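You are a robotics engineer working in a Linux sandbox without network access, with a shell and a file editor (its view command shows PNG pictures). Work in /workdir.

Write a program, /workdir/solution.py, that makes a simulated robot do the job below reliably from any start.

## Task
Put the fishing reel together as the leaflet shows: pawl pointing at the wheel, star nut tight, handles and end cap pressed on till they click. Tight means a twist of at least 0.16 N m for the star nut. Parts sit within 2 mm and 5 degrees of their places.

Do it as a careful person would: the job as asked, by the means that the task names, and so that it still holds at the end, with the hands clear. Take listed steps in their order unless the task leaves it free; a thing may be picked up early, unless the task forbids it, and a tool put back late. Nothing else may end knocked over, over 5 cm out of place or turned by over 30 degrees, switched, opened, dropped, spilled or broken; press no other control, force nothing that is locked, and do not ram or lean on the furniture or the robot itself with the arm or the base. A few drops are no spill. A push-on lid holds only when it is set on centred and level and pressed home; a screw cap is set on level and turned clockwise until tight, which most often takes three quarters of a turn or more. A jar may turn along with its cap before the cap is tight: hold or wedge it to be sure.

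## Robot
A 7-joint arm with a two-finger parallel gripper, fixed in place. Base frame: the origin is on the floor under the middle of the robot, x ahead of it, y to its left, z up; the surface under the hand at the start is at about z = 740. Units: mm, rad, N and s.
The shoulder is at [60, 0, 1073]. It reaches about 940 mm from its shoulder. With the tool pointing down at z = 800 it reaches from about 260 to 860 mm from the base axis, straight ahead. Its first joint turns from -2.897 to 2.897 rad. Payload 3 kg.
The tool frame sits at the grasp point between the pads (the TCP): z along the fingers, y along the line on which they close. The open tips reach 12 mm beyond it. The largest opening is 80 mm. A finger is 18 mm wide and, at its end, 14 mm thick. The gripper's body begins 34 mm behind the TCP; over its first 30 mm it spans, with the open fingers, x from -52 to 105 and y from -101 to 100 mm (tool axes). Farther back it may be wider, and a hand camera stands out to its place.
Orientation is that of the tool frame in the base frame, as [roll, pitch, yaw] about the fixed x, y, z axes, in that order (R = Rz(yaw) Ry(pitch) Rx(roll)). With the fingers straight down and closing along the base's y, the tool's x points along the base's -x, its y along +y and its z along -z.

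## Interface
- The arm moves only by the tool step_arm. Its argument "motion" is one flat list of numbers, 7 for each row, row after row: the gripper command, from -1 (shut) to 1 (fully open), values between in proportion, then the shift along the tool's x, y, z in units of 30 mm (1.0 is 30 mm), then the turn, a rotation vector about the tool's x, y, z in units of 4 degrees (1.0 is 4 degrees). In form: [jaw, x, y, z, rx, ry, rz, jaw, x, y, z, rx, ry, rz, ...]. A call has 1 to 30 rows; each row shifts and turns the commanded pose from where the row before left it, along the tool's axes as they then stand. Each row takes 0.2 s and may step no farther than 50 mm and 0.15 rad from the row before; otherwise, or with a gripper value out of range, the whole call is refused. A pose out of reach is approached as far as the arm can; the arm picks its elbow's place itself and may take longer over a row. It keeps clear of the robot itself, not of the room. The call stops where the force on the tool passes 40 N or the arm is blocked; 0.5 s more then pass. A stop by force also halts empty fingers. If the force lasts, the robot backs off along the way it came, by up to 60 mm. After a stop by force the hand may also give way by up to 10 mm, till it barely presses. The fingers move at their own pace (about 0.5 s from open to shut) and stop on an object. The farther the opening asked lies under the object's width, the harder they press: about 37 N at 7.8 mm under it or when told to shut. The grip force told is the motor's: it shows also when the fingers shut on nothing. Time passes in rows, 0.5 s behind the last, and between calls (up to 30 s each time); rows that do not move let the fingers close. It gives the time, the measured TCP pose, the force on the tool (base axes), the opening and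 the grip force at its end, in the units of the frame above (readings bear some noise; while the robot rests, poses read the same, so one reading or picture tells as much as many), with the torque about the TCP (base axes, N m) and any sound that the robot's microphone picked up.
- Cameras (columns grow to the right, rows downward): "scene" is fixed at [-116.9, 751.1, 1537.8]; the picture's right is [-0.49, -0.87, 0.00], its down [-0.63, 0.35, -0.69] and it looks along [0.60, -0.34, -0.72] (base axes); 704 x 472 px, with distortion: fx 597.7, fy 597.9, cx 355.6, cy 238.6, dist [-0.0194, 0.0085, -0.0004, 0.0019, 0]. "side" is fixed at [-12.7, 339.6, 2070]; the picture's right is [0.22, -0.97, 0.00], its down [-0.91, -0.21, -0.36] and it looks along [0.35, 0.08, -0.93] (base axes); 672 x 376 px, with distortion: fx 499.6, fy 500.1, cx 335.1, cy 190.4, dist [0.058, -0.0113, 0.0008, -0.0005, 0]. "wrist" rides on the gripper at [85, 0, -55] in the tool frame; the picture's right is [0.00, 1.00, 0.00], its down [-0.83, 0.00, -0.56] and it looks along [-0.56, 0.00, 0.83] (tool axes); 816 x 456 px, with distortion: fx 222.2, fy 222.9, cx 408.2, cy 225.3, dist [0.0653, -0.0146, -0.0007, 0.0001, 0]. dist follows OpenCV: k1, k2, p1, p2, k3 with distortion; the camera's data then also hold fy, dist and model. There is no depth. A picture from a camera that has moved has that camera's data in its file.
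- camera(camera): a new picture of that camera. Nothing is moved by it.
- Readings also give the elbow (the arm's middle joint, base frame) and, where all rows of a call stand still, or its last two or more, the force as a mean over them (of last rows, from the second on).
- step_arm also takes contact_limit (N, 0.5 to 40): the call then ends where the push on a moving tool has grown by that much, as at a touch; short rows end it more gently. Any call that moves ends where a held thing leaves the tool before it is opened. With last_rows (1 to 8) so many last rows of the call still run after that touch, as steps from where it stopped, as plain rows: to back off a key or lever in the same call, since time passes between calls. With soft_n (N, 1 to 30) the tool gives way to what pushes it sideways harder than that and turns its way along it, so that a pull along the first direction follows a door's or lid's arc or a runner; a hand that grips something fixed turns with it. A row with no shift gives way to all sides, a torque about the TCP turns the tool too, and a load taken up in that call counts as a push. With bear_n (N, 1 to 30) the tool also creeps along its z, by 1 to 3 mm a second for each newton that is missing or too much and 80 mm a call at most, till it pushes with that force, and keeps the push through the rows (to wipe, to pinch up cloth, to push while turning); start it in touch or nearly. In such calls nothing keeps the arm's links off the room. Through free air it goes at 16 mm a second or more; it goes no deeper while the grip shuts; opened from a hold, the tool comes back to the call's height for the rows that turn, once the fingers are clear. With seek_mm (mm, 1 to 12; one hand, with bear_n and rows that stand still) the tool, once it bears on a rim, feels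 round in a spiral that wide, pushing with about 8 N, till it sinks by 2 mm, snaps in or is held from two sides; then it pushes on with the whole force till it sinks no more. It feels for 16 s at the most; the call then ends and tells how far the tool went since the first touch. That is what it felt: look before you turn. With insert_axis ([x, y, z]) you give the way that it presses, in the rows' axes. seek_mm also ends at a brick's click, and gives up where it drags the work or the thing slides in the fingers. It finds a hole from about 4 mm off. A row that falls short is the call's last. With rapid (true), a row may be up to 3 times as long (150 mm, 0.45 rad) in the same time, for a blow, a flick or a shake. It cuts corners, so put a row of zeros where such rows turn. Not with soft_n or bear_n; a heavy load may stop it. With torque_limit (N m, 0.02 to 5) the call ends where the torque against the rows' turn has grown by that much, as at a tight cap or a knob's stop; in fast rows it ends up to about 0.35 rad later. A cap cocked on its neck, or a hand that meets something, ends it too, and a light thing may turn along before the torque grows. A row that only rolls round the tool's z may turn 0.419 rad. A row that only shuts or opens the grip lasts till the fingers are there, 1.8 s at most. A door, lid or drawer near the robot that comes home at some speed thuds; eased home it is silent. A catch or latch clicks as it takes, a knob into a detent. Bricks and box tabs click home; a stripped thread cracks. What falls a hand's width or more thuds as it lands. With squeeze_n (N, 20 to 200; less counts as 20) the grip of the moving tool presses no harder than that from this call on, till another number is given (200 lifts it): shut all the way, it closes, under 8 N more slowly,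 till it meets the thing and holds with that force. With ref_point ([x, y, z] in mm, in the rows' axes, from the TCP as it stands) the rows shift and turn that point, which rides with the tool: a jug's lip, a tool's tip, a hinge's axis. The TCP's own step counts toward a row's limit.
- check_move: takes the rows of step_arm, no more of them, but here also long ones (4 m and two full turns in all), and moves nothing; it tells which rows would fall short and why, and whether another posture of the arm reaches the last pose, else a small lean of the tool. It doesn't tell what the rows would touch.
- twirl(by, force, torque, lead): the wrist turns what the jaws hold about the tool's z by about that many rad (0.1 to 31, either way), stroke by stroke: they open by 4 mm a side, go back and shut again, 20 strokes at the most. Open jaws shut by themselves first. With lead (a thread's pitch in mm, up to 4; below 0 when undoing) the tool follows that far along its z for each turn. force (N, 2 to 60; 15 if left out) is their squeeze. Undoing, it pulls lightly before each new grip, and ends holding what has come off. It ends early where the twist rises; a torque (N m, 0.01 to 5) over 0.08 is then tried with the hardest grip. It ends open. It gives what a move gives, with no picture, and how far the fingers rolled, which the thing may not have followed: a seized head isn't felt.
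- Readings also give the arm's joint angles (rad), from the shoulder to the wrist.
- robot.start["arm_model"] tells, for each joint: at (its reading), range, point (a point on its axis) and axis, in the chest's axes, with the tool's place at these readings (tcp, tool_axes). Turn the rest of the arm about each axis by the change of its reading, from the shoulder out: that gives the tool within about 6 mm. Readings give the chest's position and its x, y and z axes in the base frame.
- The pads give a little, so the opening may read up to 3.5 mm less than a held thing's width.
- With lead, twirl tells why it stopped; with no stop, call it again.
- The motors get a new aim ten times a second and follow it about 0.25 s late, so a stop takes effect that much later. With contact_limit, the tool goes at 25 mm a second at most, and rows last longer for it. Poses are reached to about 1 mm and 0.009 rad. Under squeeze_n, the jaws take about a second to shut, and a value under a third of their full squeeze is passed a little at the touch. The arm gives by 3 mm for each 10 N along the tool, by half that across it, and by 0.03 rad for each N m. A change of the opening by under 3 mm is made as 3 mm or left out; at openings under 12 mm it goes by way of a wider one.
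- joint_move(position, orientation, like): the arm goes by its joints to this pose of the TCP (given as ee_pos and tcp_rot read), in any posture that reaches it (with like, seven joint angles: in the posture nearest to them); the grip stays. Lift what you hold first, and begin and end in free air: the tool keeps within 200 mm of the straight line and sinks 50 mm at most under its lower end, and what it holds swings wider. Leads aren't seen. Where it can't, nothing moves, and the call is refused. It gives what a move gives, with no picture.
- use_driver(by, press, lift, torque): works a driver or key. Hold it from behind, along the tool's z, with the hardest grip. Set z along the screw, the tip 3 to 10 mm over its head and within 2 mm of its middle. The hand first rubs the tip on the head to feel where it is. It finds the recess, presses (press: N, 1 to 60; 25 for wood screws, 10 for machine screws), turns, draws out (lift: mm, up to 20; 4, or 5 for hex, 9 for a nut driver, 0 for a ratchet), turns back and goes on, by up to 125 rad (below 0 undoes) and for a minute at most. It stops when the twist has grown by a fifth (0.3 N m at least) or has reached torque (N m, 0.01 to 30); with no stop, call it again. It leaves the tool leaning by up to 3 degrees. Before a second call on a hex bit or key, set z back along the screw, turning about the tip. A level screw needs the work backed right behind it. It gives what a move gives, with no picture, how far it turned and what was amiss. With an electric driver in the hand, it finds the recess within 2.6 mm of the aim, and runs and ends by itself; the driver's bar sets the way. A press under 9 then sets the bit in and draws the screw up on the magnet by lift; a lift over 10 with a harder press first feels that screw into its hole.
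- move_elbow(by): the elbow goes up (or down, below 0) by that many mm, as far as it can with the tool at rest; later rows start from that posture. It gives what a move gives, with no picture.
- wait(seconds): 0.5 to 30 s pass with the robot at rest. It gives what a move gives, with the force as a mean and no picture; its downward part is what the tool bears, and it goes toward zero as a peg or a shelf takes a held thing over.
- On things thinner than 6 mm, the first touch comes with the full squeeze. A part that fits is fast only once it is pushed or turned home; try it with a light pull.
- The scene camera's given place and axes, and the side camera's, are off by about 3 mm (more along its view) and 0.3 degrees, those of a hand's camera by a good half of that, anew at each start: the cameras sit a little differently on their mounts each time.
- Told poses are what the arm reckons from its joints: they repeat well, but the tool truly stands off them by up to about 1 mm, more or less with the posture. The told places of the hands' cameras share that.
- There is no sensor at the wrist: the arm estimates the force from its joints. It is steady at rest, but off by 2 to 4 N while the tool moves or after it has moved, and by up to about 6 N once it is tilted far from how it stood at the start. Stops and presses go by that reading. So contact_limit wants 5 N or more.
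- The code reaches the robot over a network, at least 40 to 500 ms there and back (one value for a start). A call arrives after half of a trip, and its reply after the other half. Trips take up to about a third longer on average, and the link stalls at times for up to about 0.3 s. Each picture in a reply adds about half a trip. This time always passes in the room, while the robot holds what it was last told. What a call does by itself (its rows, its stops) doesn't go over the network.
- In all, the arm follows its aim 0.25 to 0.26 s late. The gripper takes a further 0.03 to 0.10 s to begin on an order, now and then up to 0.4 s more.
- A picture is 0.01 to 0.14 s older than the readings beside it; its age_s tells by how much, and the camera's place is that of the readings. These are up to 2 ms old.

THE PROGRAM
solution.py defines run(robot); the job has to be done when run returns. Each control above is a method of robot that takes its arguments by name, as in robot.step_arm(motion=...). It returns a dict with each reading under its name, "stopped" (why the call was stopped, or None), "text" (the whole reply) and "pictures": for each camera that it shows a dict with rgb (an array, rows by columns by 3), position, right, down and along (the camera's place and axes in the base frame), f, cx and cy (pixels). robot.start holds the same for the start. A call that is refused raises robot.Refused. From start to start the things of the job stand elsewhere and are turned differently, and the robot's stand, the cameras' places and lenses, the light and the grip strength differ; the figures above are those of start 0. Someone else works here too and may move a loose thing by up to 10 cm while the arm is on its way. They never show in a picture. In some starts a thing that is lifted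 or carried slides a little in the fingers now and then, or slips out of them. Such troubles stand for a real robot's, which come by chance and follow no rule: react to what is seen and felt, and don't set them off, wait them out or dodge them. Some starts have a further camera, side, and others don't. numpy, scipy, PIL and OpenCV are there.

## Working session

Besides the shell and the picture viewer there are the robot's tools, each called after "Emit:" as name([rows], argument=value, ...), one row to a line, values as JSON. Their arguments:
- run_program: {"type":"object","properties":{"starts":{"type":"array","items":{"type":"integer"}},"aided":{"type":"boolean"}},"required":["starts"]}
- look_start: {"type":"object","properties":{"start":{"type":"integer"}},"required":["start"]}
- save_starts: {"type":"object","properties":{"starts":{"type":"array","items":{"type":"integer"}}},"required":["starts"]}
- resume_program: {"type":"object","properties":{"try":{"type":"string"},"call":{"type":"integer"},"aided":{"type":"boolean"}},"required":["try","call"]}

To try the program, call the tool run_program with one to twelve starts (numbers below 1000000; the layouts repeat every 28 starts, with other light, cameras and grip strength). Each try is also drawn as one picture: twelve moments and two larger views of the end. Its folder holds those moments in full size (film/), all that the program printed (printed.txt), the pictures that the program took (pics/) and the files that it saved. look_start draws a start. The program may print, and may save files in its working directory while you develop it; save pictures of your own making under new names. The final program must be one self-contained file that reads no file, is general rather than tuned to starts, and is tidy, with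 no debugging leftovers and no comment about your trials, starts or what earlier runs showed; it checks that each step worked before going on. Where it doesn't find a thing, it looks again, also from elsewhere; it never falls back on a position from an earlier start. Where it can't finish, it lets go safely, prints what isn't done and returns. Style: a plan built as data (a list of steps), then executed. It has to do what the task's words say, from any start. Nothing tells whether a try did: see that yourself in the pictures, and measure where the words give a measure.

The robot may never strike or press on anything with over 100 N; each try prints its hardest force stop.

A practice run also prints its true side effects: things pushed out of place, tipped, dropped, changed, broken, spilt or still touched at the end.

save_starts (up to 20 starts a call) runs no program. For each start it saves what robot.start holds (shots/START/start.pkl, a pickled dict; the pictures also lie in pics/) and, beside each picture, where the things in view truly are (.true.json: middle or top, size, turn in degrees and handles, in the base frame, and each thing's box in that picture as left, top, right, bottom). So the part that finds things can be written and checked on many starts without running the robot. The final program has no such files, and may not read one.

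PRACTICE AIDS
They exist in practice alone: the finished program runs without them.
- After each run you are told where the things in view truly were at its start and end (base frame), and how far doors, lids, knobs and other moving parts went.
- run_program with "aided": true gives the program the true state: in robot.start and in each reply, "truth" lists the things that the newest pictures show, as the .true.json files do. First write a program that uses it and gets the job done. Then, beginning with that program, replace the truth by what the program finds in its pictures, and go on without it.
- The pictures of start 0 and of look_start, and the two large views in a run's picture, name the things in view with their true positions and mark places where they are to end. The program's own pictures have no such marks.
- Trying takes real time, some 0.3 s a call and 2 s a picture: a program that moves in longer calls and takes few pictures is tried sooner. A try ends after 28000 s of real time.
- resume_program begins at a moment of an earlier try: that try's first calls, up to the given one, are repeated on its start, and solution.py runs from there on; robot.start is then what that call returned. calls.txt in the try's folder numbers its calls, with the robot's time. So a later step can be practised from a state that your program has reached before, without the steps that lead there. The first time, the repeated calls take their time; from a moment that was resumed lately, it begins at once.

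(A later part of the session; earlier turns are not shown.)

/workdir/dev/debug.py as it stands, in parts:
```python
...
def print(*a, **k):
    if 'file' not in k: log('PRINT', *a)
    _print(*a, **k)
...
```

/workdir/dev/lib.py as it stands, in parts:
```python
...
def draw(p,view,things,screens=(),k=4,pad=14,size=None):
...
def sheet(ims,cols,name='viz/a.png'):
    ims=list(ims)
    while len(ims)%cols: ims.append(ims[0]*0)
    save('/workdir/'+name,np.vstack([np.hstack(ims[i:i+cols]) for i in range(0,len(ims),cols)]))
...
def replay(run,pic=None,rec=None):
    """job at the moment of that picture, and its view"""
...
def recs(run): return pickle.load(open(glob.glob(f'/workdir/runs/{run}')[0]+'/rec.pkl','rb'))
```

```bash
cd /workdir && cat src/f_moves.py
```

```text
# ---------------------------------------------------------------- planning moves

HOVER = 55.0        # the height over a grasp from which the part is measured
PLAY = 11.0         # how much wider than a part the fingers open
ASTRIDE = 15.0      # the opening with which the fingertips pass down the spindle
PALM_ROOM = 31.0    # how far the grasp point may go below the spindle's top


class Planner:
    """Chooses poses and ways for the hand that are in reach and clear of the things."""

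    def __init__(self, arm, bench):
        self.arm, self.bench = arm, bench

    def route(self, goal):
        """Up, across at the lowest clear height, and down; None if there is no such way."""
        arm, start, cloud = self.arm, self.arm.pose, self.bench.cloud()
        for height in np.arange(max(start[2], goal[2]), self.bench.table + 420, 20):
            first, last = lifted(start, height - start[2]), lifted(goal, height - goal[2])
            for detour in (0, 120):
                via = (first + last) / 2 - np.r_[detour * towards_yaw(heading(first + last)), 0, 0]
                path = [first, *between(first, via, 18, 7), *between(via, last, 18, 7)]
                if all(arm.stretch(pose) < arm.FULL_STRETCH + 8 and self.bench.clearance(pose, arm.opening, cloud, arm.load) > 12
                       for pose in path):
                    return [first, first, via, last, last, goal]
        return None

    def travel(self, goal):
        route = self.route(goal)
        if route is None:
            raise Setback('there is no clear way')
        self.arm.follow(route)

    def effort(self, pose):
        stretch, change = self.arm.stretch(pose), np.abs(pose - self.arm.pose)
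        if stretch > self.arm.FULL_STRETCH:
            return np.inf
        return max(0, stretch - 645) / 15 + abs(pose[3] - heading(pose)) / 90 + change[3] / 120 + change[4] / 40

    def choose(self, options, rate):
        """The best pose in reach, or None. options: (cost, pose); rate gives a pose's further cost and its last form."""
        rated = []
        for cost, pose in sorted(((cost + self.effort(pose), pose) for cost, pose in options), key=lambda option: option[0]):
            if cost == np.inf or (len(rated) > 20 and cost > min(total for total, _ in rated) + 2):
                break
            further, pose = rate(pose)
            if further < np.inf:
                rated.append((cost + further, pose))
        for _, pose in sorted(rated, key=lambda option: option[0])[:12]:
            route = self.route(lifted(pose, HOVER))
            if route and self.arm.can_follow([*route, pose]):
                return pose
        return None

    @staticmethod
    def tightness(gap):
        return max(0, 12 - gap) / 2.5 if gap > 1.5 else np.inf

    def grasp(self, kind, thing, for_mounting):
        """The tool's pose for taking a part: so that it can be mounted, or else just so that it can be shifted."""
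        bench, axis, lean = self.bench, thing.pose[:3, 2], lean_of(thing.pose)
        spot, opening = apply(thing.pose, UP * kind.hold), kind.width + PLAY
        if lean > 8:
            yaws = heading(axis) + np.array([0, 180])
        else:
            yaws = thing.yaw + np.arange(0, 360, kind.grip_period if for_mounting else min(kind.grip_period, 180))
        options = []
        for yaw in self.arm.yaws_at(spot, yaws):
            along = lean * np.cos(np.radians(yaw - heading(axis)))
            least, best, most = kind.tilts if for_mounting else (along - 36, along, along + 32)
            options += [(abs(tilt - best) / 10, np.r_[spot, yaw, tilt - along])
                        for tilt in {best, *np.arange(most, least - 1, -4)} if -50 < tilt - along < 40]
        others, cloud = bench.things(thing), bench.cloud(thing)
        tip = level(lattice(-10, 10, kind.width / 2, opening / 2 + 15.5, 3.5).reshape(-1, 2), 12)
        core = apply(thing.pose, np.outer(np.arange(0.125, kind.height, 0.25), UP))

        def rate(pose):
            tips = apply(tool_frame(pose), np.r_[tip, tip * [1, -1, 1]])
            pose = lifted(pose, max(0, np.max(ground_height(tips[:, :2], bench.table, others) + 1.2 - tips[:, 2])))
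            gripped = apply(np.linalg.inv(tool_frame(pose)), core)
            overlap = 0.25 * np.sum((np.abs(gripped[:, 0]) < 9) & (gripped[:, 2] < 12))
            if overlap < 2:
                return np.inf, pose
            gap = bench.clearance(pose, opening, cloud, floor=kind.middle(thing)[2] + 2)
            return max(0, 6 - overlap) / 1.5 + self.tightness(gap), pose
        return self.choose(options, rate)

    def upright_tilt(self):
        axis = self.arm.load.pose[:3, 2]
        return heading([-axis[2], -axis[0]])

    def holding_at(self, foot, yaw):
        """The tool's pose that holds the load upright with its foot at a spot."""
        return tool_pose(self.arm.load.place, foot, yaw, self.upright_tilt())

    def load_yaw(self):
        """The upright load's yaw less the tool's."""
        return heading((tool_frame(self.holding_at(np.zeros(3), 0)) @ self.arm.load.pose)[:, 0])

    def lowest(self, step, pose):
        """A pose over the step's post, raised to where the palm keeps off the spindle's top."""
        return lifted(pose, max(0, self.bench.post(step)[2] - PALM_ROOM - pose[2])) if step.post == 'spindle' else pose

    def mounting(self, step):
        """The tool's pose at the end of setting the load on its post."""
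        bench, cloud = self.bench, self.bench.cloud()
        foot = np.r_[bench.post(step)[:2], bench.table + step.seat]
        yaws = np.arange(0, 360, 10)
        if step.facing is not None:
            yaws = bench.base.yaw + step.facing - self.load_yaw() + np.arange(0, 360, step.part.period)
        options = [(0, self.lowest(step, self.holding_at(foot, yaw))) for yaw in self.arm.yaws_at(foot, yaws)]
        return self.choose(options, lambda pose: (self.tightness(bench.clearance(pose, step.part.width + PLAY, cloud)), pose))

    def pressing(self, step, height):
        """The tool's pose with the fingertips' lowest edge at this height on the axis of the step's post."""
        spot, cloud = np.r_[self.bench.post(step)[:2], height], self.bench.cloud(step)
        options = [(abs(tilt) / 8, tool_pose([9 * np.sign(tilt), 0, 12], spot, yaw, tilt))
                   for tilt in (0, 28, -47) for yaw in self.arm.yaws_at(spot, np.arange(0, 360, 10))]
        floor = height + 0.5
        return self.choose(options, lambda pose: (self.tightness(self.bench.clearance(pose, self.arm.opening, cloud, floor=floor)), pose))

    def parking(self, kind):
        """The tool's pose that lays the load on a free spot, turned so that it is easy to take again."""
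        arm, bench, cloud = self.arm, self.bench, self.bench.cloud()
        tilt = self.upright_tilt()
        if kind.can_lie and abs(tilt) > 40:
            tilt -= 90 * np.sign(tilt)
        tool = tool_frame([0, 0, 0, 0, tilt])
        skin = np.r_[apply(tool @ arm.load.pose, kind.shape.skin), apply(tool, hand_shape(round(arm.width)).skin)]
        lying = tool @ arm.load.pose
        pointing = heading(lying[:, 2] if lean_of(lying) > 45 else lying[:, 0])
        options = [(rank / 4, np.r_[spot - UP * skin[:, 2].min(), yaw, tilt])
                   for rank, spot in enumerate(bench.free_spots(arm.place)[:12])
                   for yaw in arm.yaws_at(spot, [heading(spot) + 90 - pointing])]
        floor = bench.table + 1
        return self.choose(options, lambda pose: (self.tightness(bench.clearance(pose, kind.width + PLAY, cloud, floor=floor)), pose))
```

```bash
cd /workdir && cat src/g_job.py; cat dev/debug.py dev/build.sh dev/lib.py
```

```text
# ---------------------------------------------------------------- the job

@dataclass(eq=False)
class Step:
    """Set a part on a post and finish it. seat: the height of its foot over the table when it is home.
    facing: its yaw on the base, where that matters. drive: the most force for setting it on."""
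    part: Kind
    post: str
    seat: float
    finish: str
    facing: float = None
    drive: float = 8.0

    def __str__(self):
        return f'{self.part.name} on the {self.post}'


PLAN = [
    Step(WHEEL, 'spindle', 40, 'seat'),
    Step(PAWL, 'pawl pin', 35.5, 'seat', facing=90),
    Step(BEARING, 'spindle', 50, 'seat', drive=16),
    Step(SPOOL, 'spindle', 54, 'seat', facing=90),
    Step(BEARING, 'spindle', 95, 'seat', drive=16),
    Step(WASHER, 'spindle', 103, 'seat'),
    Step(COLLAR, 'spindle', 107, 'seat'),
    Step(NUT, 'spindle', 116, 'tighten'),
    Step(HANDLE, 'right pin', 84, 'click', drive=10),
    Step(HANDLE, 'left pin', 84, 'click', drive=10),
    Step(CAP, 'spindle', 131, 'click'),
]

# Rounds of outlooks over the table: (radius, bearing from the reel's, the tool's yaw from that bearing, tilt).
OUTLOOKS = [
    [(470, -24, 0, -15), (470, 0, 0, -15), (470, 24, 0, -15)],
    [(620, 22, -60, -15), (600, 0, 0, -25), (620, -22, 60, -15)],
    [(380, -45, 0, -25), (360, 0, 0, -25), (380, 45, 0, -25)],
]
OUTLOOK_HEIGHT = 290.0
# Where a hole is sought when a part lands on the post's top, in mm along and across the line of sight.
NUDGES = [(0, 0), (1.6, 0), (-1.6, 0), (0, 1.6), (0, -1.6), (3.2, 0), (-3.2, 0)]
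ATTEMPTS = 6
FIRM_PUSH = 31.0
NUT_TORQUE, NUT_PITCH = 0.3, 1.5


class Job:
    def __init__(self, robot):
        self.arm, self.bench = Arm(robot), Bench()
        self.eye, self.planner = Eye(self.arm, self.bench), Planner(self.arm, self.bench)
        self.searches = dict.fromkeys(PARTS, 0)

    def needed(self, pose, purpose):
        if pose is None:
            raise Setback(f'no pose for {purpose} is in reach')
        return pose

    # ---- finding things

    def outlook(self, bearing, radius, turn=0, yaw=0, tilt=-15):
        place = radius * towards_yaw(bearing + turn) + UP * (self.bench.table + OUTLOOK_HEIGHT)
        return np.r_[place, bearing + turn + yaw, tilt]

    def look_round(self, bearing, outlooks):
        views = []
        for outlook in outlooks:
            pose = self.outlook(bearing, *outlook)
            self.planner.travel(pose) if self.bench.leaflet else self.arm.follow([pose])
            views.append(self.eye.look())
        return views, 700 * towards_yaw(bearing)

    def find_base(self, bearing):
        for turn in (0, 45, -45, 90, -90):
            views, middle = self.look_round(bearing + turn, OUTLOOKS[0][1:2])
            for score, base in Chart(views, middle, 700, TABLE_HEIGHT).find(BASE, 1):
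                if score > LIKELY:
                    return base
        raise Setback('the reel base is not seen')

    def survey(self):
        """Finds the base, the rack and the leaflet, and sights the parts."""
        bench = self.bench
        self.arm.grip(80)
        self.eye.calibrate()
        bearing = heading(self.find_base(heading(self.arm.place)).place)
        for outlooks in OUTLOOKS:
            views, middle = self.look_round(bearing, outlooks)
            if self.eye.find_fixtures(views, middle):
                on_rack = [(LIKELY, kind, Thing(kind.shape, ridge)) for kind, ridge in zip((BEARING, WASHER, BEARING), bench.ridges())]
                return self.sight(PARTS, views, middle, on_rack)
        raise Setback('the base, the rack or the leaflet is not seen')

    def sight(self, kinds, views, middle, hints=()):
        """Notes where parts of these kinds seem to lie; each sighting is checked from close by before it is used."""
        bench, chart = self.bench, self.eye.chart(views, middle, 600)
        sightings = [(score, kind, thing) for kind in kinds for score, thing in chart.find(kind, 4) if bench.is_free(kind, thing)]
        for kind in kinds:
            bench.loose[kind] = []
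        for score, kind, thing in sorted([*sightings, *hints], key=lambda sighting: -sighting[0]):
            missing = sum(step.part is kind and step not in bench.mounted for step in PLAN)
            taken = any(np.linalg.norm(kind.middle(thing) - other.middle(old)) < 14 for other in kinds for old in bench.loose[other])
            if not taken and len(bench.loose[kind]) < missing + (score > SURE):
                bench.loose[kind].append(thing)

    def next_guess(self, kind):
        """Where to look for a part next. Without a sighting, the table is looked over again, each time from elsewhere."""
        bench = self.bench
        while not bench.loose[kind]:
            self.searches[kind] += 1
            if self.searches[kind] > 3 * len(OUTLOOKS):
                raise Setback(f'no {kind.name} is seen')
            self.sight([kind], *self.look_round(heading(bench.base.place), OUTLOOKS[self.searches[kind] % len(OUTLOOKS)]))
            if kind in (BEARING, WASHER) and not bench.loose[kind]:
                bench.loose[kind].append(Thing(kind.shape, bench.ridges()[1]))
        return bench.loose[kind][0]

    # ---- taking and laying down

    def fetch(self, kind):
        """Ends with a part of this kind held so that it can be mounted."""
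        arm, bench, planner, measured = self.arm, self.bench, self.planner, None
        for _ in range(16):
            thing = self.next_guess(kind)
            arm.opening = kind.width + PLAY
            grasp = planner.grasp(kind, thing, True)
            mountable = grasp is not None
            grasp = grasp if mountable else planner.grasp(kind, thing, False)
            if grasp is None:
                bench.loose[kind].remove(thing)
            elif thing is measured and np.abs(arm.pose - lifted(grasp, HOVER)).max() < 9:
                self.take(kind, thing, grasp)
                if mountable:
                    return
                self.lay_down()
            else:
                planner.travel(lifted(grasp, HOVER))
                bench.loose[kind].remove(thing)
                measured = self.eye.locate(kind, thing)
                if measured:
                    bench.note(kind, measured)
        raise Setback(f'no {kind.name} could be taken')

    def take(self, kind, thing, grasp):
        arm = self.arm
        arm.follow([lifted(grasp, 22)], stride=20)
        if not arm.shift(grasp[:3] - arm.place, stride=5, contact_limit=10) and arm.place[2] > grasp[2] + 2.5:
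            raise Setback(f'the fingers landed on something beside the {kind.name}')
        arm.settle(grasp, within=1.5)
        arm.grip(0)
        if abs(arm.width + 1 - kind.width) > 4:
            arm.grip(kind.width + PLAY)
            raise Setback(f'the fingers did not close on the {kind.name}')
        pose = np.linalg.inv(arm.tool) @ thing.pose
        squared = Rotation.align_vectors([pose[:3, 2] * [1, 0, 1]], [pose[:3, 2]])[0].as_matrix()
        pose[:3, :3], pose[1, 3] = squared @ pose[:3, :3], 0
        arm.load = Thing(kind.shape, pose)
        self.bench.loose[kind].remove(thing)
        arm.shift(UP * 20, stride=10)

    def lay_down(self):
        arm = self.arm
        kind = next(kind for kind in PARTS if kind.shape is arm.load.shape)
        pose = self.needed(self.planner.parking(kind), f'laying the {kind.name} down')
        self.planner.travel(lifted(pose, 14))
        arm.shift(-18 * UP, stride=2.5, contact_limit=6)
        self.bench.note(kind, arm.held)
        arm.grip(kind.width + PLAY)
        arm.shift(UP * 30)

    # ---- mounting

    def set_on(self, step):
        """Lowers the held part onto its post and lets it go."""
        arm, bench, planner = self.arm, self.bench, self.planner
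        yaw = self.needed(planner.mounting(step), f'setting the {step}')[3]
        planner.travel(planner.holding_at(bench.post(step) + 25 * UP, yaw))
        for along, across in NUDGES:
            view = self.eye.look()
            self.eye.measure_load(view)
            self.eye.refit_reel(view, [arm.held])
            if step.facing is not None:
                yaw += wrap(bench.base.yaw + step.facing - planner.load_yaw() - yaw, step.part.period)
            post = bench.post(step)
            aim = post + along * towards_yaw(yaw) + across * towards_yaw(yaw + 90)
            arm.settle(planner.holding_at(aim + 4 * UP, yaw))
            end = planner.lowest(step, planner.holding_at(np.r_[aim[:2], bench.table + step.seat - 5], yaw))
            arm.shift((end[2] - arm.place[2]) * UP, stride=2.5, contact_limit=step.drive)
            if post[2] - arm.held.place[2] > (1.0 if step.part is BEARING else 3.5):
                bench.mount(step, arm.held)
                arm.grip(step.part.width + PLAY)
                arm.shift(UP * 35)
                return
            arm.follow([planner.holding_at(post + 25 * UP, yaw)])
        raise Setback('the part does not go on')

    def inspect(self, step):
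        """How far the step's part is above its seat."""
        thing = self.eye.inspect(step) or self.look_at_post(step)
        if thing is None:
            raise Setback('the part is not on its post')
        return thing.place[2] - self.bench.table - step.seat

    def look_at_post(self, step):
        self.arm.opening = 60.0
        self.planner.travel(np.r_[self.bench.post(step)[:2], self.bench.table + SPINDLE_TOP[2] + 40, self.bench.base.yaw + 30, 0])
        return self.eye.inspect(step)

    def press(self, step, height, firmly):
        """Pushes the part's top down to a height with the fingertips; firmly: on till it snaps or bears a firm push."""
        arm, bench = self.arm, self.bench
        pose = self.needed(self.planner.pressing(step, height), f'pressing the {step}')
        above = lifted(pose, max(bench.post(step)[2], bench.on_reel(step).place[2] + step.part.height) + 7 - height)
        self.planner.travel(above)
        arm.settle(above, within=0.6)
        rest = arm.force[2]
        arm.shift(pose[:3] - arm.place, stride=4, contact_limit=FIRM_PUSH - 4)
        for _ in range(14 if firmly else 0):
            if arm.snapped or arm.force[2] - rest > FIRM_PUSH or not arm.shift(-2 * UP):
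                break
        arm.shift((above[2] - arm.place[2] + 30) * UP)

    def seat(self, step):
        """Sees that the part has slid home, and pushes it there if it has not."""
        home = self.bench.table + step.seat + step.part.height
        under_palm = self.bench.post(step)[2] - PALM_ROOM - 12
        for _ in range(3):
            above_seat = self.inspect(step)
            if above_seat < 2.5:
                return
            self.arm.opening = ASTRIDE if step.post == 'spindle' else 0.0
            if step.post == 'spindle' and home < under_palm < home + above_seat - 15:
                self.press(step, under_palm, firmly=False)
            self.press(step, home, firmly=True)
        raise Setback('the part does not go down to its seat')

    def tighten(self, step):
        """Turns the nut down its thread till it bears the twist."""
        arm, bench = self.arm, self.bench
        self.inspect(step)
        nut = bench.on_reel(step)
        yaw = bench.base.yaw + wrap(nut.yaw - bench.base.yaw, step.part.period)
        grasp = np.r_[bench.post(step)[:2], nut.place[2] + step.part.hold, yaw, 0]
        arm.opening = step.part.width + PLAY
        self.planner.travel(lifted(grasp, 25))
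        arm.settle(grasp)
        tight = any('rose to the torque' in arm.twirl(by=4 * np.pi, force=15, torque=NUT_TORQUE, lead=NUT_PITCH) for _ in range(5))
        arm.shift(UP * 40)
        if not tight or self.inspect(step) > 2.5:
            raise Setback('the nut is not tight')

    def click(self, step):
        """Presses the part on till it is heard to click."""
        self.inspect(step)
        if not self.arm.snapped:
            self.arm.opening = 0.0
            self.press(step, self.bench.table + step.seat + step.part.height, firmly=True)
        if self.inspect(step) > 2.5 or not self.arm.snapped:
            raise Setback('the part has not clicked home')

    # ---- carrying the plan out

    def perform(self, step):
        self.arm.snapped = False
        for attempt in range(ATTEMPTS):
            try:
                if self.arm.load:
                    self.lay_down()
                if not (attempt and self.look_at_post(step)):
                    self.fetch(step.part)
                    self.set_on(step)
                return getattr(self, step.finish)(step)
            except Setback as setback:
                print(f'{step}: {setback}')
        raise Setback(f'gave up after {ATTEMPTS} attempts')

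    def withdraw(self):
        """Lays down what is still held and takes the hand away."""
        if self.arm.load:
            self.lay_down()
        if self.bench.leaflet:
            self.planner.travel(self.outlook(heading(self.bench.base.place), 470))


def run(robot):
    job, steps = Job(robot), list(PLAN)
    try:
        job.survey()
        while steps:
            job.perform(steps[0])
            steps.pop(0)
    except (Setback, robot.Refused) as trouble:
        print(f'Stopped: {trouble}')
    try:
        job.withdraw()
    except (Setback, robot.Refused) as trouble:
        print(f'The hand could not withdraw: {trouble}')
    print('Not done: ' + ', '.join(map(str, steps)) if steps else 'The reel is put together.')


# ======== development wrapper
import pickle, time, traceback
np.set_printoptions(precision=1, suppress=True, linewidth=200)
_run = run
REC = []
class Spy:
    def __init__(s, r): s.r, s.start, s.Refused, s.truth, s.n, s.pics, s.clock = r, r.start, r.Refused, [], 0, 0, 0
    def __getattr__(s, name):
        def call(**kw):
            out = getattr(s.r, name)(**kw); s.n += 1
            if name == 'camera':
                s.pics += 1; s.truth = out.get('truth') or []
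            if 'clock' in out: s.clock = out['clock']
            if name == 'check_move':
                if 'every row is in reach' not in out['text']: log('  check:', out['text'][:160].replace('\n', ' '))
            elif name != 'camera':
                heard = [l for l in out['text'].split('\n') if l.startswith('heard') or 'out of reach' in l]
                if out['stopped'] or heard or name == 'twirl' or np.linalg.norm(out['contact_force']) > 9:
                    log('  ', name[:5], np.array(out['ee_pos']), 'F', np.array(out['contact_force']), 'w', out['gripper_width'], (out['stopped'] or '').replace("the force on the tool changed by as much as was asked; the commanded pose now lies on the row's line, as far along as the tool got", 'TOUCH')[:150], heard or '', out.get('fingers rolled', ''))
            return out
        return call
def log(*a):
    with open('log.txt', 'a') as f: print(f'{SPY.n:3d} p{SPY.pics} {SPY.clock:.0f}s', *a, file=f)
def versus(kind, thing):
    if thing is None: return 'None'
    key = kind.name.split()[-1]
    c = apply(thing.pose, [6.5 if kind is PAWL else 0, 0, {SPOOL: 47}.get(kind, kind.height) / 2])
    T = [t for t in SPY.truth if t['name'].endswith(key)]
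    out = f'{c} lean {lean_of(thing.pose):.0f}'
    if T:
        t = min(T, key=lambda t: np.linalg.norm(t['centre'] - c))
        out += f" ERR {c - t['centre']} tilt {t['tilt']}"
        if lean_of(thing.pose) > 60: out += f" dyaw {wrap(heading(thing.pose[:3, 2]) - t['yaw'] - 180):.0f}"
        elif kind.period: out += f" dyaw {wrap(thing.yaw - t['yaw'] - 180, kind.period):.1f} yaw {wrap(t['yaw'] + 180 - JOB.bench.base.yaw, kind.period):.0f}"
    return out
def kind_of(thing): return next(k for k in PARTS if k.shape is thing.shape)
def state():
    b, a = JOB.bench, JOB.arm
    P = lambda t: None if t is None else t.pose.copy()
    return dict(pic=SPY.pics, call=SPY.n, base=P(b.base), rack=P(b.rack), leaflet=P(b.leaflet), outline=b.table_outline, loose={k.name: [P(t) for t in v] for k, v in b.loose.items()},
                mounted={PLAN.index(k): v for k, v in b.mounted.items()}, load=a.load and (kind_of(a.load).name, P(a.load)), reading={k: v for k, v in a.reading.items() if k != 'pictures'},
                opening=a.opening, shift=JOB.eye.shift, tone=JOB.eye.table_tone, truth=SPY.truth, step=STEP[0])
STEP = [None]
def hook(cls, name, after=None, before=None):
    old = getattr(cls, name)
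    def new(self, *a, **k):
        if before: before(self, *a)
        out = old(self, *a, **k)
        if after: after(self, out, *a)
        return out
    setattr(cls, name, new)
def rec(tag, **k):
    REC.append(dict(tag=tag, **state(), **k)); pickle.dump(REC, open('rec.pkl', 'wb'))
FITS = []
_fit = fit
def fit(*a, **k):
    out = _fit(*a, **k); FITS.append(out[1]); return out
def _step(s, step): STEP[0] = PLAN.index(step); log('STEP', STEP[0], step); rec('step')
hook(Job, 'perform', before=_step)
hook(Eye, 'look', lambda s, out: rec('look'))
hook(Job, 'survey', lambda s, out: log('survey base', s.bench.base.place, round(s.bench.base.yaw, 1), 'leaflet', apply(np.linalg.inv(s.bench.base.pose), s.bench.leaflet.place), {k.name[-6:]: len(v) for k, v in s.bench.loose.items()}, 'cam', s.eye.shift))
hook(Eye, 'measure', lambda s, out, kind, *a: log('  measure', kind.name, round(out[0], 2), versus(kind, out[1])))
hook(Eye, 'measure_load', lambda s, out, v: log('  load', np.round(FITS[-2:], 2).tolist(), s.arm.load.place, versus(kind_of(s.arm.load), s.arm.held)), lambda s, v: log('  load prior', s.arm.load.place))
hook(Eye, 'refit_reel', lambda s, out, *a: log('  base', out, s.bench.base.place, round(s.bench.base.yaw, 1), [round(heading(p[:, 0]), 1) for k, p in s.bench.mounted.items() if k.part is SPOOL]))
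hook(Eye, 'inspect', lambda s, out, step: log('  inspect', round(FITS[-1], 2), out and round(out.place[2] - s.bench.table - step.seat, 1), versus(step.part, out)))
for _n in ('grasp', 'mounting', 'pressing', 'parking'):
    hook(Planner, _n, lambda s, out, *a, _n=_n: log('  plan', _n, out, a[2:] if _n == 'grasp' else ''))
hook(Job, 'take', lambda s, out, *a: log('  took w', s.arm.width))
hook(Job, 'sight', lambda s, out, kinds, *a: log('  sight', {k.name: [t.place.round().tolist() for t in s.bench.loose[k]] for k in kinds} if len(kinds) == 1 else ''))
def _init(s, out, r):
    global JOB
    JOB = s
hook(Job, '__init__', _init)
_print = print
def print(*a, **k):
    if 'file' not in k: log('PRINT', *a)
    _print(*a, **k)
def run(robot):
    global SPY
    SPY = Spy(robot); t = time.time()
    try: _run(SPY)
    except Exception: _print(traceback.format_exc()[-900:])
    _print('clock', SPY.clock, 'real', round(time.time() - t), 'cpu', round(time.process_time()))
#!/bin/bash
cd /workdir; cat src/*.py "$@" > solution.py; python3 -m py_compile solution.py && wc -l solution.py
import sys,glob; sys.path.insert(0,'/workdir/dev')
from util import loadpic,save,start,truth,tri,onplane,ortho
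import json,pickle,time
exec(''.join(open(f).read() for f in sorted(glob.glob('/workdir/src/*.py'))))
np.set_printoptions(precision=2,suppress=True,linewidth=160)
def toolof(p):
    """tool frame from a wrist picture's told camera"""
    A=np.array([p['right'],p['down'],p['along']]); 
    C=np.array([[0,1,0],[-np.cos(CA),0,-np.sin(CA)],[-np.sin(CA),0,np.cos(CA)]])
    T=np.eye(4); T[:3,:3]=A.T@C; T[:3,3]=np.array(p['position'])-T[:3,:3]@[85,0,-55]; return T
CA=np.arctan2(.5619,.8272)
def draw(p,view,things,screens=(),k=4,pad=14,size=None):
    px=[view.trace(t,screens)[1] for t in things]; allp=np.concatenate(px)
    if not len(allp): allp=view.project(things[0].place[None])
    c=(allp.min(0)+allp.max(0))/2; h=(allp.max(0)-allp.min(0)).max()/2+pad
    size=size or int(2*h*k); k=size/(2*h)
    M=np.array([[-k,0,size/2+k*c[0]],[0,-k,size/2+k*c[1]]])
    im=cv2.warpAffine(p['rgb'],M,(size,size),flags=cv2.INTER_CUBIC)
    for q in allp@M[:,:2].T+M[:,2]: cv2.circle(im,(int(q[0]*16),int(q[1]*16)),18,(255,0,255),-1,cv2.LINE_AA,4)
    return im
def sheet(ims,cols,name='viz/a.png'):
    ims=list(ims)
    while len(ims)%cols: ims.append(ims[0]*0)
    save('/workdir/'+name,np.vstack([np.hstack(ims[i:i+cols]) for i in range(0,len(ims),cols)]))
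_cal={}
def calib(s):
    if s not in _cal:
        st=start(s); p=st['pictures']['wrist']; T=np.eye(4); T[:3,:3]=Rotation.from_euler('xyz',st['tcp_rot']).as_matrix(); T[:3,3]=st['ee_pos']
        v=View(p); G=np.stack(np.meshgrid(*[np.arange(-5.6,5.7,.7)]*3),-1).reshape(-1,3)
        t,q=fit(search(pad_shape(80),[T],G,[v]),[v],(5,5,5,.01,.01,.01)); _cal[s]=v.axes@(T[:3,3]-t.place)
    return _cal[s]
def getview(run,n,opening=80):
    d=glob.glob(f'/workdir/runs/{run}' if '_' in run else f'/workdir/runs/{run}_*')[0]; s=int(d.split('start')[-1])
    p=loadpic(f'{d}/pics/{n:03d}_wrist.png'); v=View(p,[Thing(hand_shape(opening),toolof(p))],calib(s)); v.p=p; return v
def dataset(run,tags=None):
    """yields (start, meta entry, view, base pose)"""
    for d in sorted(glob.glob(f'/workdir/runs/{run}_*')):
        s=int(d.split('start')[-1]); meta=pickle.load(open(d+'/meta.pkl','rb')); S=[m for m in meta if m['tag']=='S'][0]
        c,sn=np.cos(np.radians(S['yaw'])),np.sin(np.radians(S['yaw'])); R=np.array([[c,-sn],[sn,c]]); pos=R@((R.T@S['S']/10).round()*10)
        files=sorted(glob.glob(d+'/pics/*_wrist.png'))[1:]
        for f,m in zip(files,[m for m in meta if m['tag']!='S']):
            if tags and m['tag'] not in tags: continue
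            p=loadpic(f); T=np.eye(4); T[:3,:3]=Rotation.from_euler('xyz',m['rot']).as_matrix(); T[:3,3]=m['ee']; m['T']=T
            v=View(p,[Thing(hand_shape(80),T)],calib(s)); v.p=p
            v.table_tone=tone(s)
            yield s,m,v,frame((*pos,740),S['yaw'])
def tune(build,x0,items,name='',sig=.7,rot=.01):
    x=np.array(x0,float); k=len(x); D=[np.zeros(4) for _ in items]
    for reach in (3,2.5,2,1.5,1.25,1.25):
        sh=build(x); shs=[build(x+1e-5*e) for e in np.eye(k)]
        H=np.eye(k)*.02; b=(x0-x)*.02; keep=[]; R=[]
        for (pose0,v,scr),d in zip(items,D):
            pose=frame(d[:3])@pose0@frame(yaw=d[3]); X,Tn=sh.edges(pose,v.eye); seen=v.sees(X,[Thing(sh,pose),*scr])
            if seen.sum()<5: keep.append(None); continue
            X,Tn=X[seen],Tn[seen]; px=v.project(X); al=unit(v.project(X+.1*Tn)-px); n=np.c_[-al[:,1],al[:,0]]
            off,cl=nearest_edges(v,px,n,reach); w=cl**2/(1+(off/(.3*reach))**2)
            J=np.zeros((len(X),k))
            for i,s2 in enumerate(shs):
                Y=s2.edges(pose,v.eye)[0]
                if len(Y)==len(seen): J[:,i]=((v.project(Y[seen])-px)*n).sum(1)/1e-5
            K=np.array([((v.project(X+.01*e)-px)*n).sum(1)/.01 for e in np.eye(3)]+[((v.project(X+1e-4*np.cross(pose[:3,2],X-pose[:3,3]))-px)*n).sum(1)/1e-4*np.pi/180]).T
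            P=np.diag(1/np.array([sig,sig,sig*.7,rot])**2); A=K.T@(K*w[:,None])+P; Bm=K.T@(J*w[:,None]); g=K.T@(w*off)-P@d
            H+=J.T@(J*w[:,None])-Bm.T@np.linalg.solve(A,Bm); b+=J.T@(w*off)-Bm.T@np.linalg.solve(A,g); keep.append((A,Bm,g)); R.append(off[cl>.35])
        dx=np.linalg.solve(H,b); x=x+dx
        for d,kk in zip(D,keep):
            if kk: d+=np.linalg.solve(kk[0],kk[2]-kk[1]@dx)
    print(name,x,'res',round(np.median(np.abs(np.concatenate(R))),2),'pose sd',np.std(D,0),np.mean(D,0)); return x
HEIGHT=dict(wheel=10,bearing=8,washer=4,collar=9,pawl=12,nut=13,cap=18,spool=47,handle=31)
def truepose(t):
    k=t['name'].split()[-1]; c=np.array(t['centre'],float)
    if k=='handle': return frame((*c[:2],751.3),t['yaw'],88.5)@frame((0,0,-15.5))
    z=755 if k in('bearing','washer') else 740
    if k=='pawl': return frame((*c[:2],z),t['yaw']-180)@frame((-6.5,0,0))
    return frame((*c[:2],z),t['yaw'])
def nearest_truth(m):
    c=[t for t in m['truth'] if m['tag'] in t['name']]
    return min(c,key=lambda t:np.hypot(*(np.array(t['centre'][:2])-m['ee'][:2]))) if c else None
def tone(s): return View(start(s)['pictures']['wrist']).find_table_tone()

KN={k.name:k for k in PARTS}
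class FakeArm(Arm):
    def __init__(s,r):
        s.reading=r['reading']; s.opening=r['opening']; s.shoulder=np.array([60,0,1073.]); s.snapped=False
        s.load=r['load'] and Thing(KN[r['load'][0]].shape,r['load'][1])
    def can_follow(s,poses): return True
    def picture(s): return s.pic
def replay(run,pic=None,rec=None):
    """job at the moment of that picture, and its view"""
    d=glob.glob(f'/workdir/runs/{run}')[0]
    r=rec or [r for r in pickle.load(open(d+'/rec.pkl','rb')) if r['tag']=='look' and r['pic']==pic][0]
    j=Job.__new__(Job); j.arm=FakeArm(r); b=j.bench=Bench(); j.eye=Eye(j.arm,b); j.planner=Planner(j.arm,b); j.r=r
    if r['base'] is not None:
        b.base,b.rack,b.leaflet=(Thing(k.shape,r[n]) for k,n in ((BASE,'base'),(RACK,'rack'),(LEAFLET,'leaflet')))
    b.table_outline=r['outline']; b.loose={KN[n]:[Thing(KN[n].shape,p) for p in v] for n,v in r['loose'].items()}; b.mounted={PLAN[i]:p for i,p in r['mounted'].items()}
    j.eye.shift,j.eye.table_tone=r['shift'],r['tone']
    f=sorted(glob.glob(d+'/pics/*_wrist.png'))[r['pic']]
    j.arm.pic=loadpic(f); v=j.eye.look(); v.p=j.arm.pic; j.step=PLAN[r['step']] if r['step'] is not None else None
    return j,v
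def recs(run): return pickle.load(open(glob.glob(f'/workdir/runs/{run}')[0]+'/rec.pkl','rb'))
```

```bash
cd /workdir && cat dev/t16.py; ls runs | tail -12; cat runs/019_start5/log.txt | head -90
```

```text
# offline: does a grasp, a mounting and a pressing pose exist for every part in every layout?
exec(open('/workdir/dev/lib.py').read())
L=pickle.load(open('dev/layouts.pkl','rb')); K={k.name.split()[-1]:k for k in PARTS}
def put(j,pose):
    T=tool_frame(pose); j.arm.reading=dict(ee_pos=pose[:3],tcp_rot=Rotation.from_matrix(T[:3,:3]).as_euler('xyz'),gripper_width=30); j.arm.reading['joint angles']=[0]*6+[np.radians(heading(pose)-pose[3])]
def world(s):
    B,Lf=L[s]; T=truth(s); sy=heading(B[:,0]); R=frame(yaw=sy)
    loc=np.array([apply(np.linalg.inv(R),t['centre']) for t in T if t['name'].split()[-1] in('bearing','washer')])
    pos=(np.r_[np.median(loc[:,0]),loc[:,1].mean(),0]-[40,220,0])/10; B=frame(apply(R,pos.round()*10)+740*UP,sy)
    j=Job.__new__(Job); j.arm=FakeArm(dict(reading={},opening=80,load=None)); b=j.bench=Bench(); j.planner=Planner(j.arm,b)
    b.base=Thing(BASE.shape,B); b.rack=Thing(RACK.shape,B@frame((40,220,0))); b.leaflet=Thing(LEAFLET.shape,Lf)
    b.table_outline=apply(B,level(rectangle(-330,300,-400,400),0))[:,:2].astype(np.float32)
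    for t in T:
        k=K[t['name'].split()[-1]]; P=truepose(t)
        if k in (BEARING,WASHER) and t['tilt']>5:
            l=apply(np.linalg.inv(b.rack.pose),t['centre']); r=50*round(l[1]/50); side=np.sign(l[1]-r)
            pl=b.rack.pose@frame((l[0],r+3.5*side,15),90*side,t['tilt']); c=apply(np.linalg.inv(pl),t['centre']); P=pl@frame((c[0],c[1],0))
        b.loose[k].append(Thing(k.shape,P))
    put(j,np.r_[470*towards_yaw(heading(B[:,3]))+1030*UP,heading(B[:,3]),0]); return j
def hold(j,k,th,g):
    put(j,g); j.arm.load=Thing(k.shape,np.linalg.inv(j.arm.tool)@th.pose); j.bench.loose[k].remove(th); put(j,lifted(g,20))
for s in eval(sys.argv[1]):
    t0=time.time(); j=world(s); b=j.bench; out=[]
    for step in PLAN:
        k=step.part; th=b.loose[k][0]; j.arm.opening=k.width+PLAY; o=k.name.split()[-1][:3]
        g=j.planner.grasp(k,th,True)
        if g is None:
            g=j.planner.grasp(k,th,False); o+=' RESTAGE'
            if g is not None:
                hold(j,k,th,g); p=j.planner.parking(k); put(j,p); th=j.arm.held; b.note(k,th); j.arm.load=None; put(j,lifted(p,30)); g=j.planner.grasp(k,th,True)
        if g is None:
            out.append(o+f' FAIL {apply(np.linalg.inv(b.base.pose),th.place)[:2].round()}'); b.loose[k].remove(th)
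        else:
            gap=b.clearance(g,k.width+PLAY,b.cloud(th),floor=k.middle(th)[2]+2)
            hold(j,k,th,g); m=j.planner.mounting(step)
            if m is None: o+=' NOMOUNT'
            else: put(j,lifted(m,40))
            if 'R' in o or 'NO' in o or gap<6 or j.arm.stretch(g)>680: out.append(o+f' t{g[4]:.0f} g{gap:.0f} s{j.arm.stretch(g):.0f}')
            if s==27: print(step,g,m)
        j.arm.load=None; b.mounted[step]=np.eye(4); post=b.post(step) if step.post!='x' else 0
        b.mount(step,Thing(k.shape,frame((*post[:2],740+step.seat),b.base.yaw+(step.facing or 0))))
        if s in (27,5,10,24) or k is BEARING:
            j.arm.opening=15 if step.post=='spindle' and k is not CAP else 0
            p=j.planner.pressing(step,740+step.seat+k.height)
            if p is None: out.append('NOPRESS '+o)
            if s==27: print('    press',p)
    print(s,'|'.join(out),f'({time.time()-t0:.0f}s)',flush=True)
018_start12
018_start16
018_start2
018_start22
018_start24
018_start3
018_start5
018_start9
019_start0
019_start16
019_start27
019_start5
 10 p5 11s   sight 
 10 p5 11s survey base [750.8 119.7 740.8] -0.1 leaflet [154.5 -85.8  -0.2] {'spool': 1, ' wheel': 1, 'pawl': 1, 'earing': 2, 'washer': 1, 'collar': 1, 'ar nut': 1, 'handle': 2, 'nd cap': 1} cam [-0.6 -1.1  1.3]
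 10 p5 11s STEP 0 click wheel on the spindle
 11 p5 11s   plan grasp [711.5 248.  754.   75.    0.1] (True,)
 13 p6 28s   measure click wheel 0.72 [712.1 246.4 745.8] lean 0 ERR [ 0.1 -2.6  0.8] tilt 0
 14 p6 28s   plan grasp [712.1 246.4 754.   75.   -0. ] (True,)
 18 p6 34s   took w 35.4
 19 p6 34s   plan mounting [750.5 119.3 849.8  10.    0.2] 
 21 p7 39s   load prior [-0.5  0.  13.4]
 21 p7 39s   load [0.36, 0.47] [-0.7 -0.3 13.4] [751.  119.7 911. ] lean 1 ERR [-1.  -1.3  1. ] tilt 0
 21 p7 39s   base True [750.2 119.5 739.7] -0.1 []
 26 p7 45s    step_ [749.1 119.3 892.7] F [-1.1  0.3  0.4] w 35.4 stopped in row 5: TOUCH  
 28 p8 46s   load prior [-0.7 -0.3 13.4]
 28 p8 46s   load [0.25, 0.59] [-5.3 -0.4 19.5] [755.2 120.2 903.8] lean 0 ERR [ 2.2  0.2 -2.2] tilt 1
 28 p8 46s   base True [750.4 119.6 739.2] -0.0 []
 35 p9 56s   base True [750.3 119.6 739.4] -0.0 []
 35 p9 56s   inspect 0.65 -1.3 [750.3 119.2 783.1] lean 3 ERR [ 0.3 -0.8 -1.9] tilt 0
 35 p9 56s STEP 1 pawl on the pawl pin
 36 p9 56s   plan grasp [570.9 255.3 761.3  16.4  28. ] (True,)
 38 p10 60s   measure pawl 0.91 [577.2 257.  745.4] lean 0 ERR [ 0.2 -1.  -0.6] tilt 0 dyaw -0.5 yaw 16
 39 p10 60s   plan grasp [570.9 255.3 758.9  15.5  28. ] (True,)
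 43 p10 66s   took w 13.3
 44 p10 66s   plan mounting [750.4  77.5 793.9  89.8  28.1] 
 46 p11 72s   load prior [ 8.6  0.  16.9]
 46 p11 72s   load [0.46, 0.66] [ 7.4 -0.  18.9] [750.4  87.6 815. ] lean 8 ERR [ 1.4  2.6 -3. ] tilt 0 dyaw -13.3 yaw 102
 46 p11 72s   base True [750.5 119.4 739.9] -0.1 []
 53 p11 79s    step_ [751.1  72.1 802.6] F [ 0.9 -0.2  1.1] w 12.9 stopped in row 5: TOUCH  
 55 p12 80s   load prior [ 7.4 -0.  18.9]
 55 p12 80s   load [0.56, 0.45] [ 7.1 -0.5 18.9] [750.9  84.6 816.2] lean 2 ERR [ 1.9  3.6 -2.8] tilt 8 dyaw -15.7 yaw 104
 55 p12 80s   base True [750.5 119.6 740.1] 0.2 []
 57 p12 84s    step_ [751.1  73.4 802.5] F [-0.1 -0.9  1.7] w 12.9 stopped in row 6: TOUCH  
 59 p13 84s   load prior [ 7.1 -0.5 18.9]
 59 p13 84s   load [0.64, 0.59] [ 6.9 -0.6 18.9] [750.6  85.  815.8] lean 2 ERR [ 1.6  4.  -2.2] tilt 8 dyaw -15.7 yaw 106
 59 p13 84s   base True [750.4 119.3 740.1] 0.3 []
 61 p13 88s    step_ [750.8  70.8 802.3] F [ 0.  -1.2  3.2] w 12.9 stopped in row 6: TOUCH  
 63 p14 88s   load prior [ 6.9 -0.6 18.9]
 63 p14 88s   load [0.59, 0.55] [ 6.  -0.4 18.9] [750.1  84.4 816.6] lean 1 ERR [ 2.1  4.4 -2.4] tilt 9 dyaw -14.6 yaw 106
 63 p14 88s   base True [750.5 119.  740.2] 0.2 []
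 68 p14 95s    step_ [749.4  70.5 802.3] F [0.1 0.3 2. ] w 12.9 stopped in row 6: TOUCH  
 70 p15 96s   load prior [ 6.  -0.4 18.9]
 70 p15 96s   load [0.5, 0.47] [ 6.6 -0.2 18.9] [750.2  83.6 815.6] lean 1 ERR [ 1.2  4.6 -2.4] tilt 9 dyaw -14.3 yaw 105
 70 p15 96s   base True [750.3 119.5 740.2] 0.3 []
 72 p15 99s    step_ [751.9  71.7 802.4] F [ 0.9 -1.   1. ] w 12.9 stopped in row 6: TOUCH  
 74 p16 100s   load prior [ 6.6 -0.2 18.9]
 74 p16 100s   load [0.54, 0.39] [ 7.  -0.4 18.9] [750.6  84.7 815.8] lean 2 ERR [ 1.6  3.7 -2.2] tilt 9 dyaw -16.2 yaw 105
 74 p16 100s   base True [750.4 119.2 740.2] 0.2 []
 76 p16 104s    step_ [750.3  76.5 795.3] F [-1.7  2.1  2.6] w 12.9 stopped in row 8: TOUCH  
 79 p17 106s   base True [750.7 119.  740.2] 0.4 []
 79 p17 106s   inspect 0.77 -0.2 [748.9  83.4 781.6] lean 1 ERR [ 0.9 -1.6 -0.4] tilt 0 dyaw 0.2 yaw 108
 79 p17 106s STEP 2 bearing on the spindle
 80 p17 106s   plan grasp [789.2 287.3 768.2  15.   20. ] (True,)
 82 p18 111s   measure bearing 0.87 [788.3 288.9 759.9] lean 0 ERR [-1.7 -1.1  0.9] tilt 0
 83 p18 111s   plan grasp [788.3 288.9 769.9  15.   19.9] (True,)
 87 p18 117s   took w 24.1
 88 p18 117s   plan mounting [750.8 118.7 849.2  10.   20.1] 
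 90 p19 120s   load prior [ 4.4  0.  12.7]
 90 p19 120s   load [0.21, 0.59] [ 6.7 -0.  17.5] [751.8 118.5 903.4] lean 17 ERR [-1.2 -0.5 -4.6] tilt 1
 90 p19 120s   base True [750.2 119.9 739.4] -0.1 []
 92 p19 125s    step_ [743.7 118.3 890.9] F [-2.6  0.   2.6] w 24.1 stopped in row 9: TOUCH  
 95 p20 127s   base True [750.1 119.7 739.2] -0.1 []
 95 p20 127s   inspect 0.12 None None
 97 p21 130s   base True [750.3 119.3 739.4] -0.1 []
 97 p21 130s   inspect 0.19 None None
 97 p21 130s PRINT bearing on the spindle: the part is not on its post
 99 p22 132s   base True [750.2 119.8 739.6] -0.1 []
 99 p22 132s   inspect 0.12 None None
100 p22 132s   plan grasp [790.1 388.8 768.   29.8  24.1] (True,)
102 p23 137s   measure bearing 0.59 [788.8 388.1 759.5] lean 0 ERR [-1.2 -1.9  0.5] tilt 0
103 p23 137s   plan grasp [788.8 388.1 767.   30.   24. ] (True,)
107 p23 143s   took w 25.2
108 p23 143s   plan mounting [750.9 119.6 848.6  10.   24.2] 
110 p24 146s   load prior [ 5.2  0.  10.3]
110 p24 146s   load [0.2, 0.43] [ 2.9 -0.  15.5] [756.2 119.6 903.9] lean 6 ERR [ 3.2  0.6 -3.1] tilt 0
110 p24 146s   base True [750.3 119.9 739. ] -0.0 []
115 p24 153s    step_ [745.6 119.2 892.3] F [-0.7 -0.1  1.2] w 25.2 stopped in row 7: TOUCH  
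118 p25 155s   base True [750.2 119.8 739.1] -0.0 []
118 p25 155s   inspect 0.1 None None
120 p26 158s   base True [750.1 119.8 739.4] -0.0 []
120 p26 158s   inspect 0.17 None None
120 p26 158s PRINT bearing on the spindle: the part is not on its post
122 p27 160s   base True [750.1 119.8 739.7] -0.1 []
122 p27 160s   inspect 0.16 None None
128 p30 170s   sight {'bearing': [[767.0, -64.0, 740.0]]}
128 p30 170s   plan grasp None (True,)
128 p30 170s   plan grasp None (False,)
134 p33 183s   sight {'bearing': [[757.0, -139.0, 740.0], [757.0, -100.0, 740.0]]}
134 p33 183s   plan grasp None (True,)
134 p33 183s   plan grasp None (False,)
134 p33 183s   plan grasp None (True,)
134 p33 183s   plan grasp None (False,)
```

View /workdir/start0/pics/000_wrist.png

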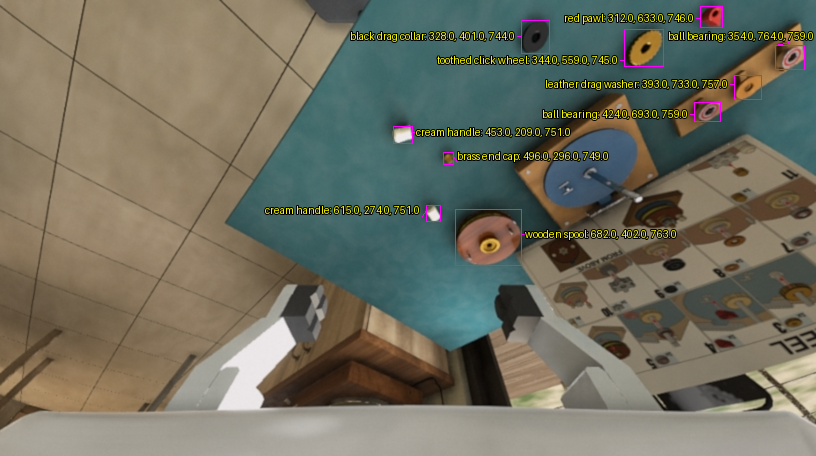

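```bash
cd /workdir && cat > dev/t19.py <<'EOF'
exec(open('/workdir/dev/lib.py').read())
ims=[]
for run,pics in (('019_start5',(11,12,16)),('019_start27',None),('019_start0',None)):
    R=[r for r in recs(run) if r['tag']=='look' and r['step']==1 and r['load']]
    for r in R:
        if pics and r['pic'] not in pics: continue
        j,v=replay(run,r['pic']); ims.append(draw(v.p,v,[j.arm.held],size=400,pad=30)); print(run,r['pic'])
sheet(ims[:9],3)
EOF
python3 dev/t19.py; grep -A22 "STEP 1" runs/019_start27/log.txt;  grep -A22 "STEP 1" runs/019_start0/log.txt
```

```text
019_start5 11
019_start5 12
019_start5 16
019_start27 10
019_start0 10
019_start0 11
019_start0 12
019_start0 13
019_start0 14
019_start0 15
 31 p8 49s STEP 1 pawl on the pawl pin
 32 p8 49s   plan grasp [501.6  74.1 760.6 -68.4  26. ] (True,)
 34 p9 54s   measure pawl 0.86 [506.   67.9 745.2] lean 0 ERR [ 0.  -0.1 -0.8] tilt 0 dyaw -0.3 yaw -69
 35 p9 54s   plan grasp [503.7  73.9 758.7 -69.3  26. ] (True,)
 39 p9 59s   took w 13.3
 40 p9 59s   plan mounting [700.1 -71.6 794.2  90.   26. ] 
 42 p10 66s   load prior [ 8.6  0.  17.5]
 42 p10 66s   load [0.65, 0.58] [ 8.4  0.1 17.5] [700.2 -64.8 816.6] lean 0 ERR [ 0.2  0.2 -0.4] tilt 0 dyaw 1.1 yaw 89
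 42 p10 66s   base True [699.9 -29.9 739.4] -0.1 []
 46 p10 71s    step_ [700.  -71.2 794.4] F [-2.   0.5  3.2] w 13.6 stopped in row 8: TOUCH  
 49 p11 73s   base True [699.8 -29.6 739.5] -0.2 []
 49 p11 73s   inspect 0.78 0.5 [699.9 -64.8 781.5] lean 0 ERR [-0.1 -0.8 -0.5] tilt 0 dyaw -0.3 yaw 90
 49 p11 73s STEP 2 bearing on the spindle
 50 p11 73s   plan grasp [737.1 138.8 767.2  15.    0. ] (True,)
 52 p12 79s   measure bearing 0.92 [740.  140.1 758.4] lean 0 ERR [ 0.   0.1 -0.6] tilt 0
 53 p12 79s   plan grasp [740.  140.  765.9  -0.   -0. ] (True,)
 55 p13 82s   measure bearing 0.96 [740.4 140.  757.9] lean 0 ERR [ 0.4  0.  -1.1] tilt 0
 56 p13 82s   plan grasp [740.4 140.  767.1 -45.    0. ] (True,)
 58 p14 85s   measure bearing 0.88 [740.8 139.8 757.6] lean 0 ERR [ 0.8 -0.2 -1.4] tilt 0
 59 p14 85s   plan grasp [740.8 139.8 766.8 -45.    0. ] (True,)
 63 p14 91s    step_ [740.4 139.9 766.9] F [3.5 3.1 0.8] w 27.0 stopped in row 3: the force on the tool passed its limit at 45 N (the readings are from after the stop); the commanded pose is now the measured one  
 63 p14 91s   took w 27.0
 64 p14 91s   plan mounting [700.5 -29.8 848.5 -10.   -0. ] 
 28 p8 51s STEP 1 pawl on the pawl pin
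 29 p8 51s   plan grasp [307.9 628.5 758.9  49.7  28. ] (True,)
 31 p9 55s   measure pawl 0.84 [312.7 634.3 745.5] lean 0 ERR [ 0.7  1.3 -0.5] tilt 0 dyaw -0.5 yaw 5
 32 p9 55s   plan grasp [308.5 629.4 759.   49.5  28. ] (True,)
 36 p9 62s   took w 13.4
 37 p9 62s   plan mounting [546.4 515.3 793.7 135.   27.8] 
 39 p10 67s   load prior [ 8.1  0.  16.9]
 39 p10 67s   load [0.35, 0.57] [ 5.1  0.5 18.7] [537.3 522.5 813.9] lean 10 ERR [-4.7  3.5 -3.1] tilt 0 dyaw 1.4 yaw 89
 39 p10 67s   base True [515. 545. 740.] 44.7 []
 41 p10 71s    step_ [550.3 509.9 801.3] F [ 0.1  0.2 -1.3] w 13.4 stopped in row 6: TOUCH  
 43 p11 72s   load prior [ 5.1  0.5 18.7]
 43 p11 72s   load [0.59, 0.6] [ 5.   0.2 18.7] [539.4 521.2 816.2] lean 1 ERR [-4.6  4.2 -1.8] tilt 10 dyaw 2.2 yaw 88
 43 p11 72s   base True [515.  545.3 740.3] 44.8 []
 50 p11 81s    step_ [548.7 511.4 801.4] F [-0.4  1.1 -0.2] w 13.4 stopped in row 5: TOUCH  
 52 p12 82s   load prior [ 5.   0.2 18.7]
 52 p12 82s   load [0.65, 0.67] [ 4.6 -0.1 18.7] [539.  520.1 816.3] lean 1 ERR [-5.   4.1 -2.7] tilt 11 dyaw 3.7 yaw 87
 52 p12 82s   base True [515.1 544.9 740. ] 44.9 []
 59 p12 92s    step_ [551.6 507.7 801.2] F [ 0.2  1.2 -1.2] w 13.4 stopped in row 6: TOUCH  
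 61 p13 93s   load prior [ 4.6 -0.1 18.7]
 61 p13 93s   load [0.61, 0.6] [ 5.2  0.1 18.7] [539.7 520.8 815.6] lean 1 ERR [-4.3  3.8 -2.4] tilt 10 dyaw 2.0 yaw 87
 61 p13 93s   base True [514.6 545.4 740.2] 44.9 []
 64 p13 98s    step_ [548.  509.5 801.3] F [-1.6  1.1 -0.7] w 13.4 stopped in row 5: TOUCH  
 66 p14 99s   load prior [ 5.2  0.1 18.7]
```

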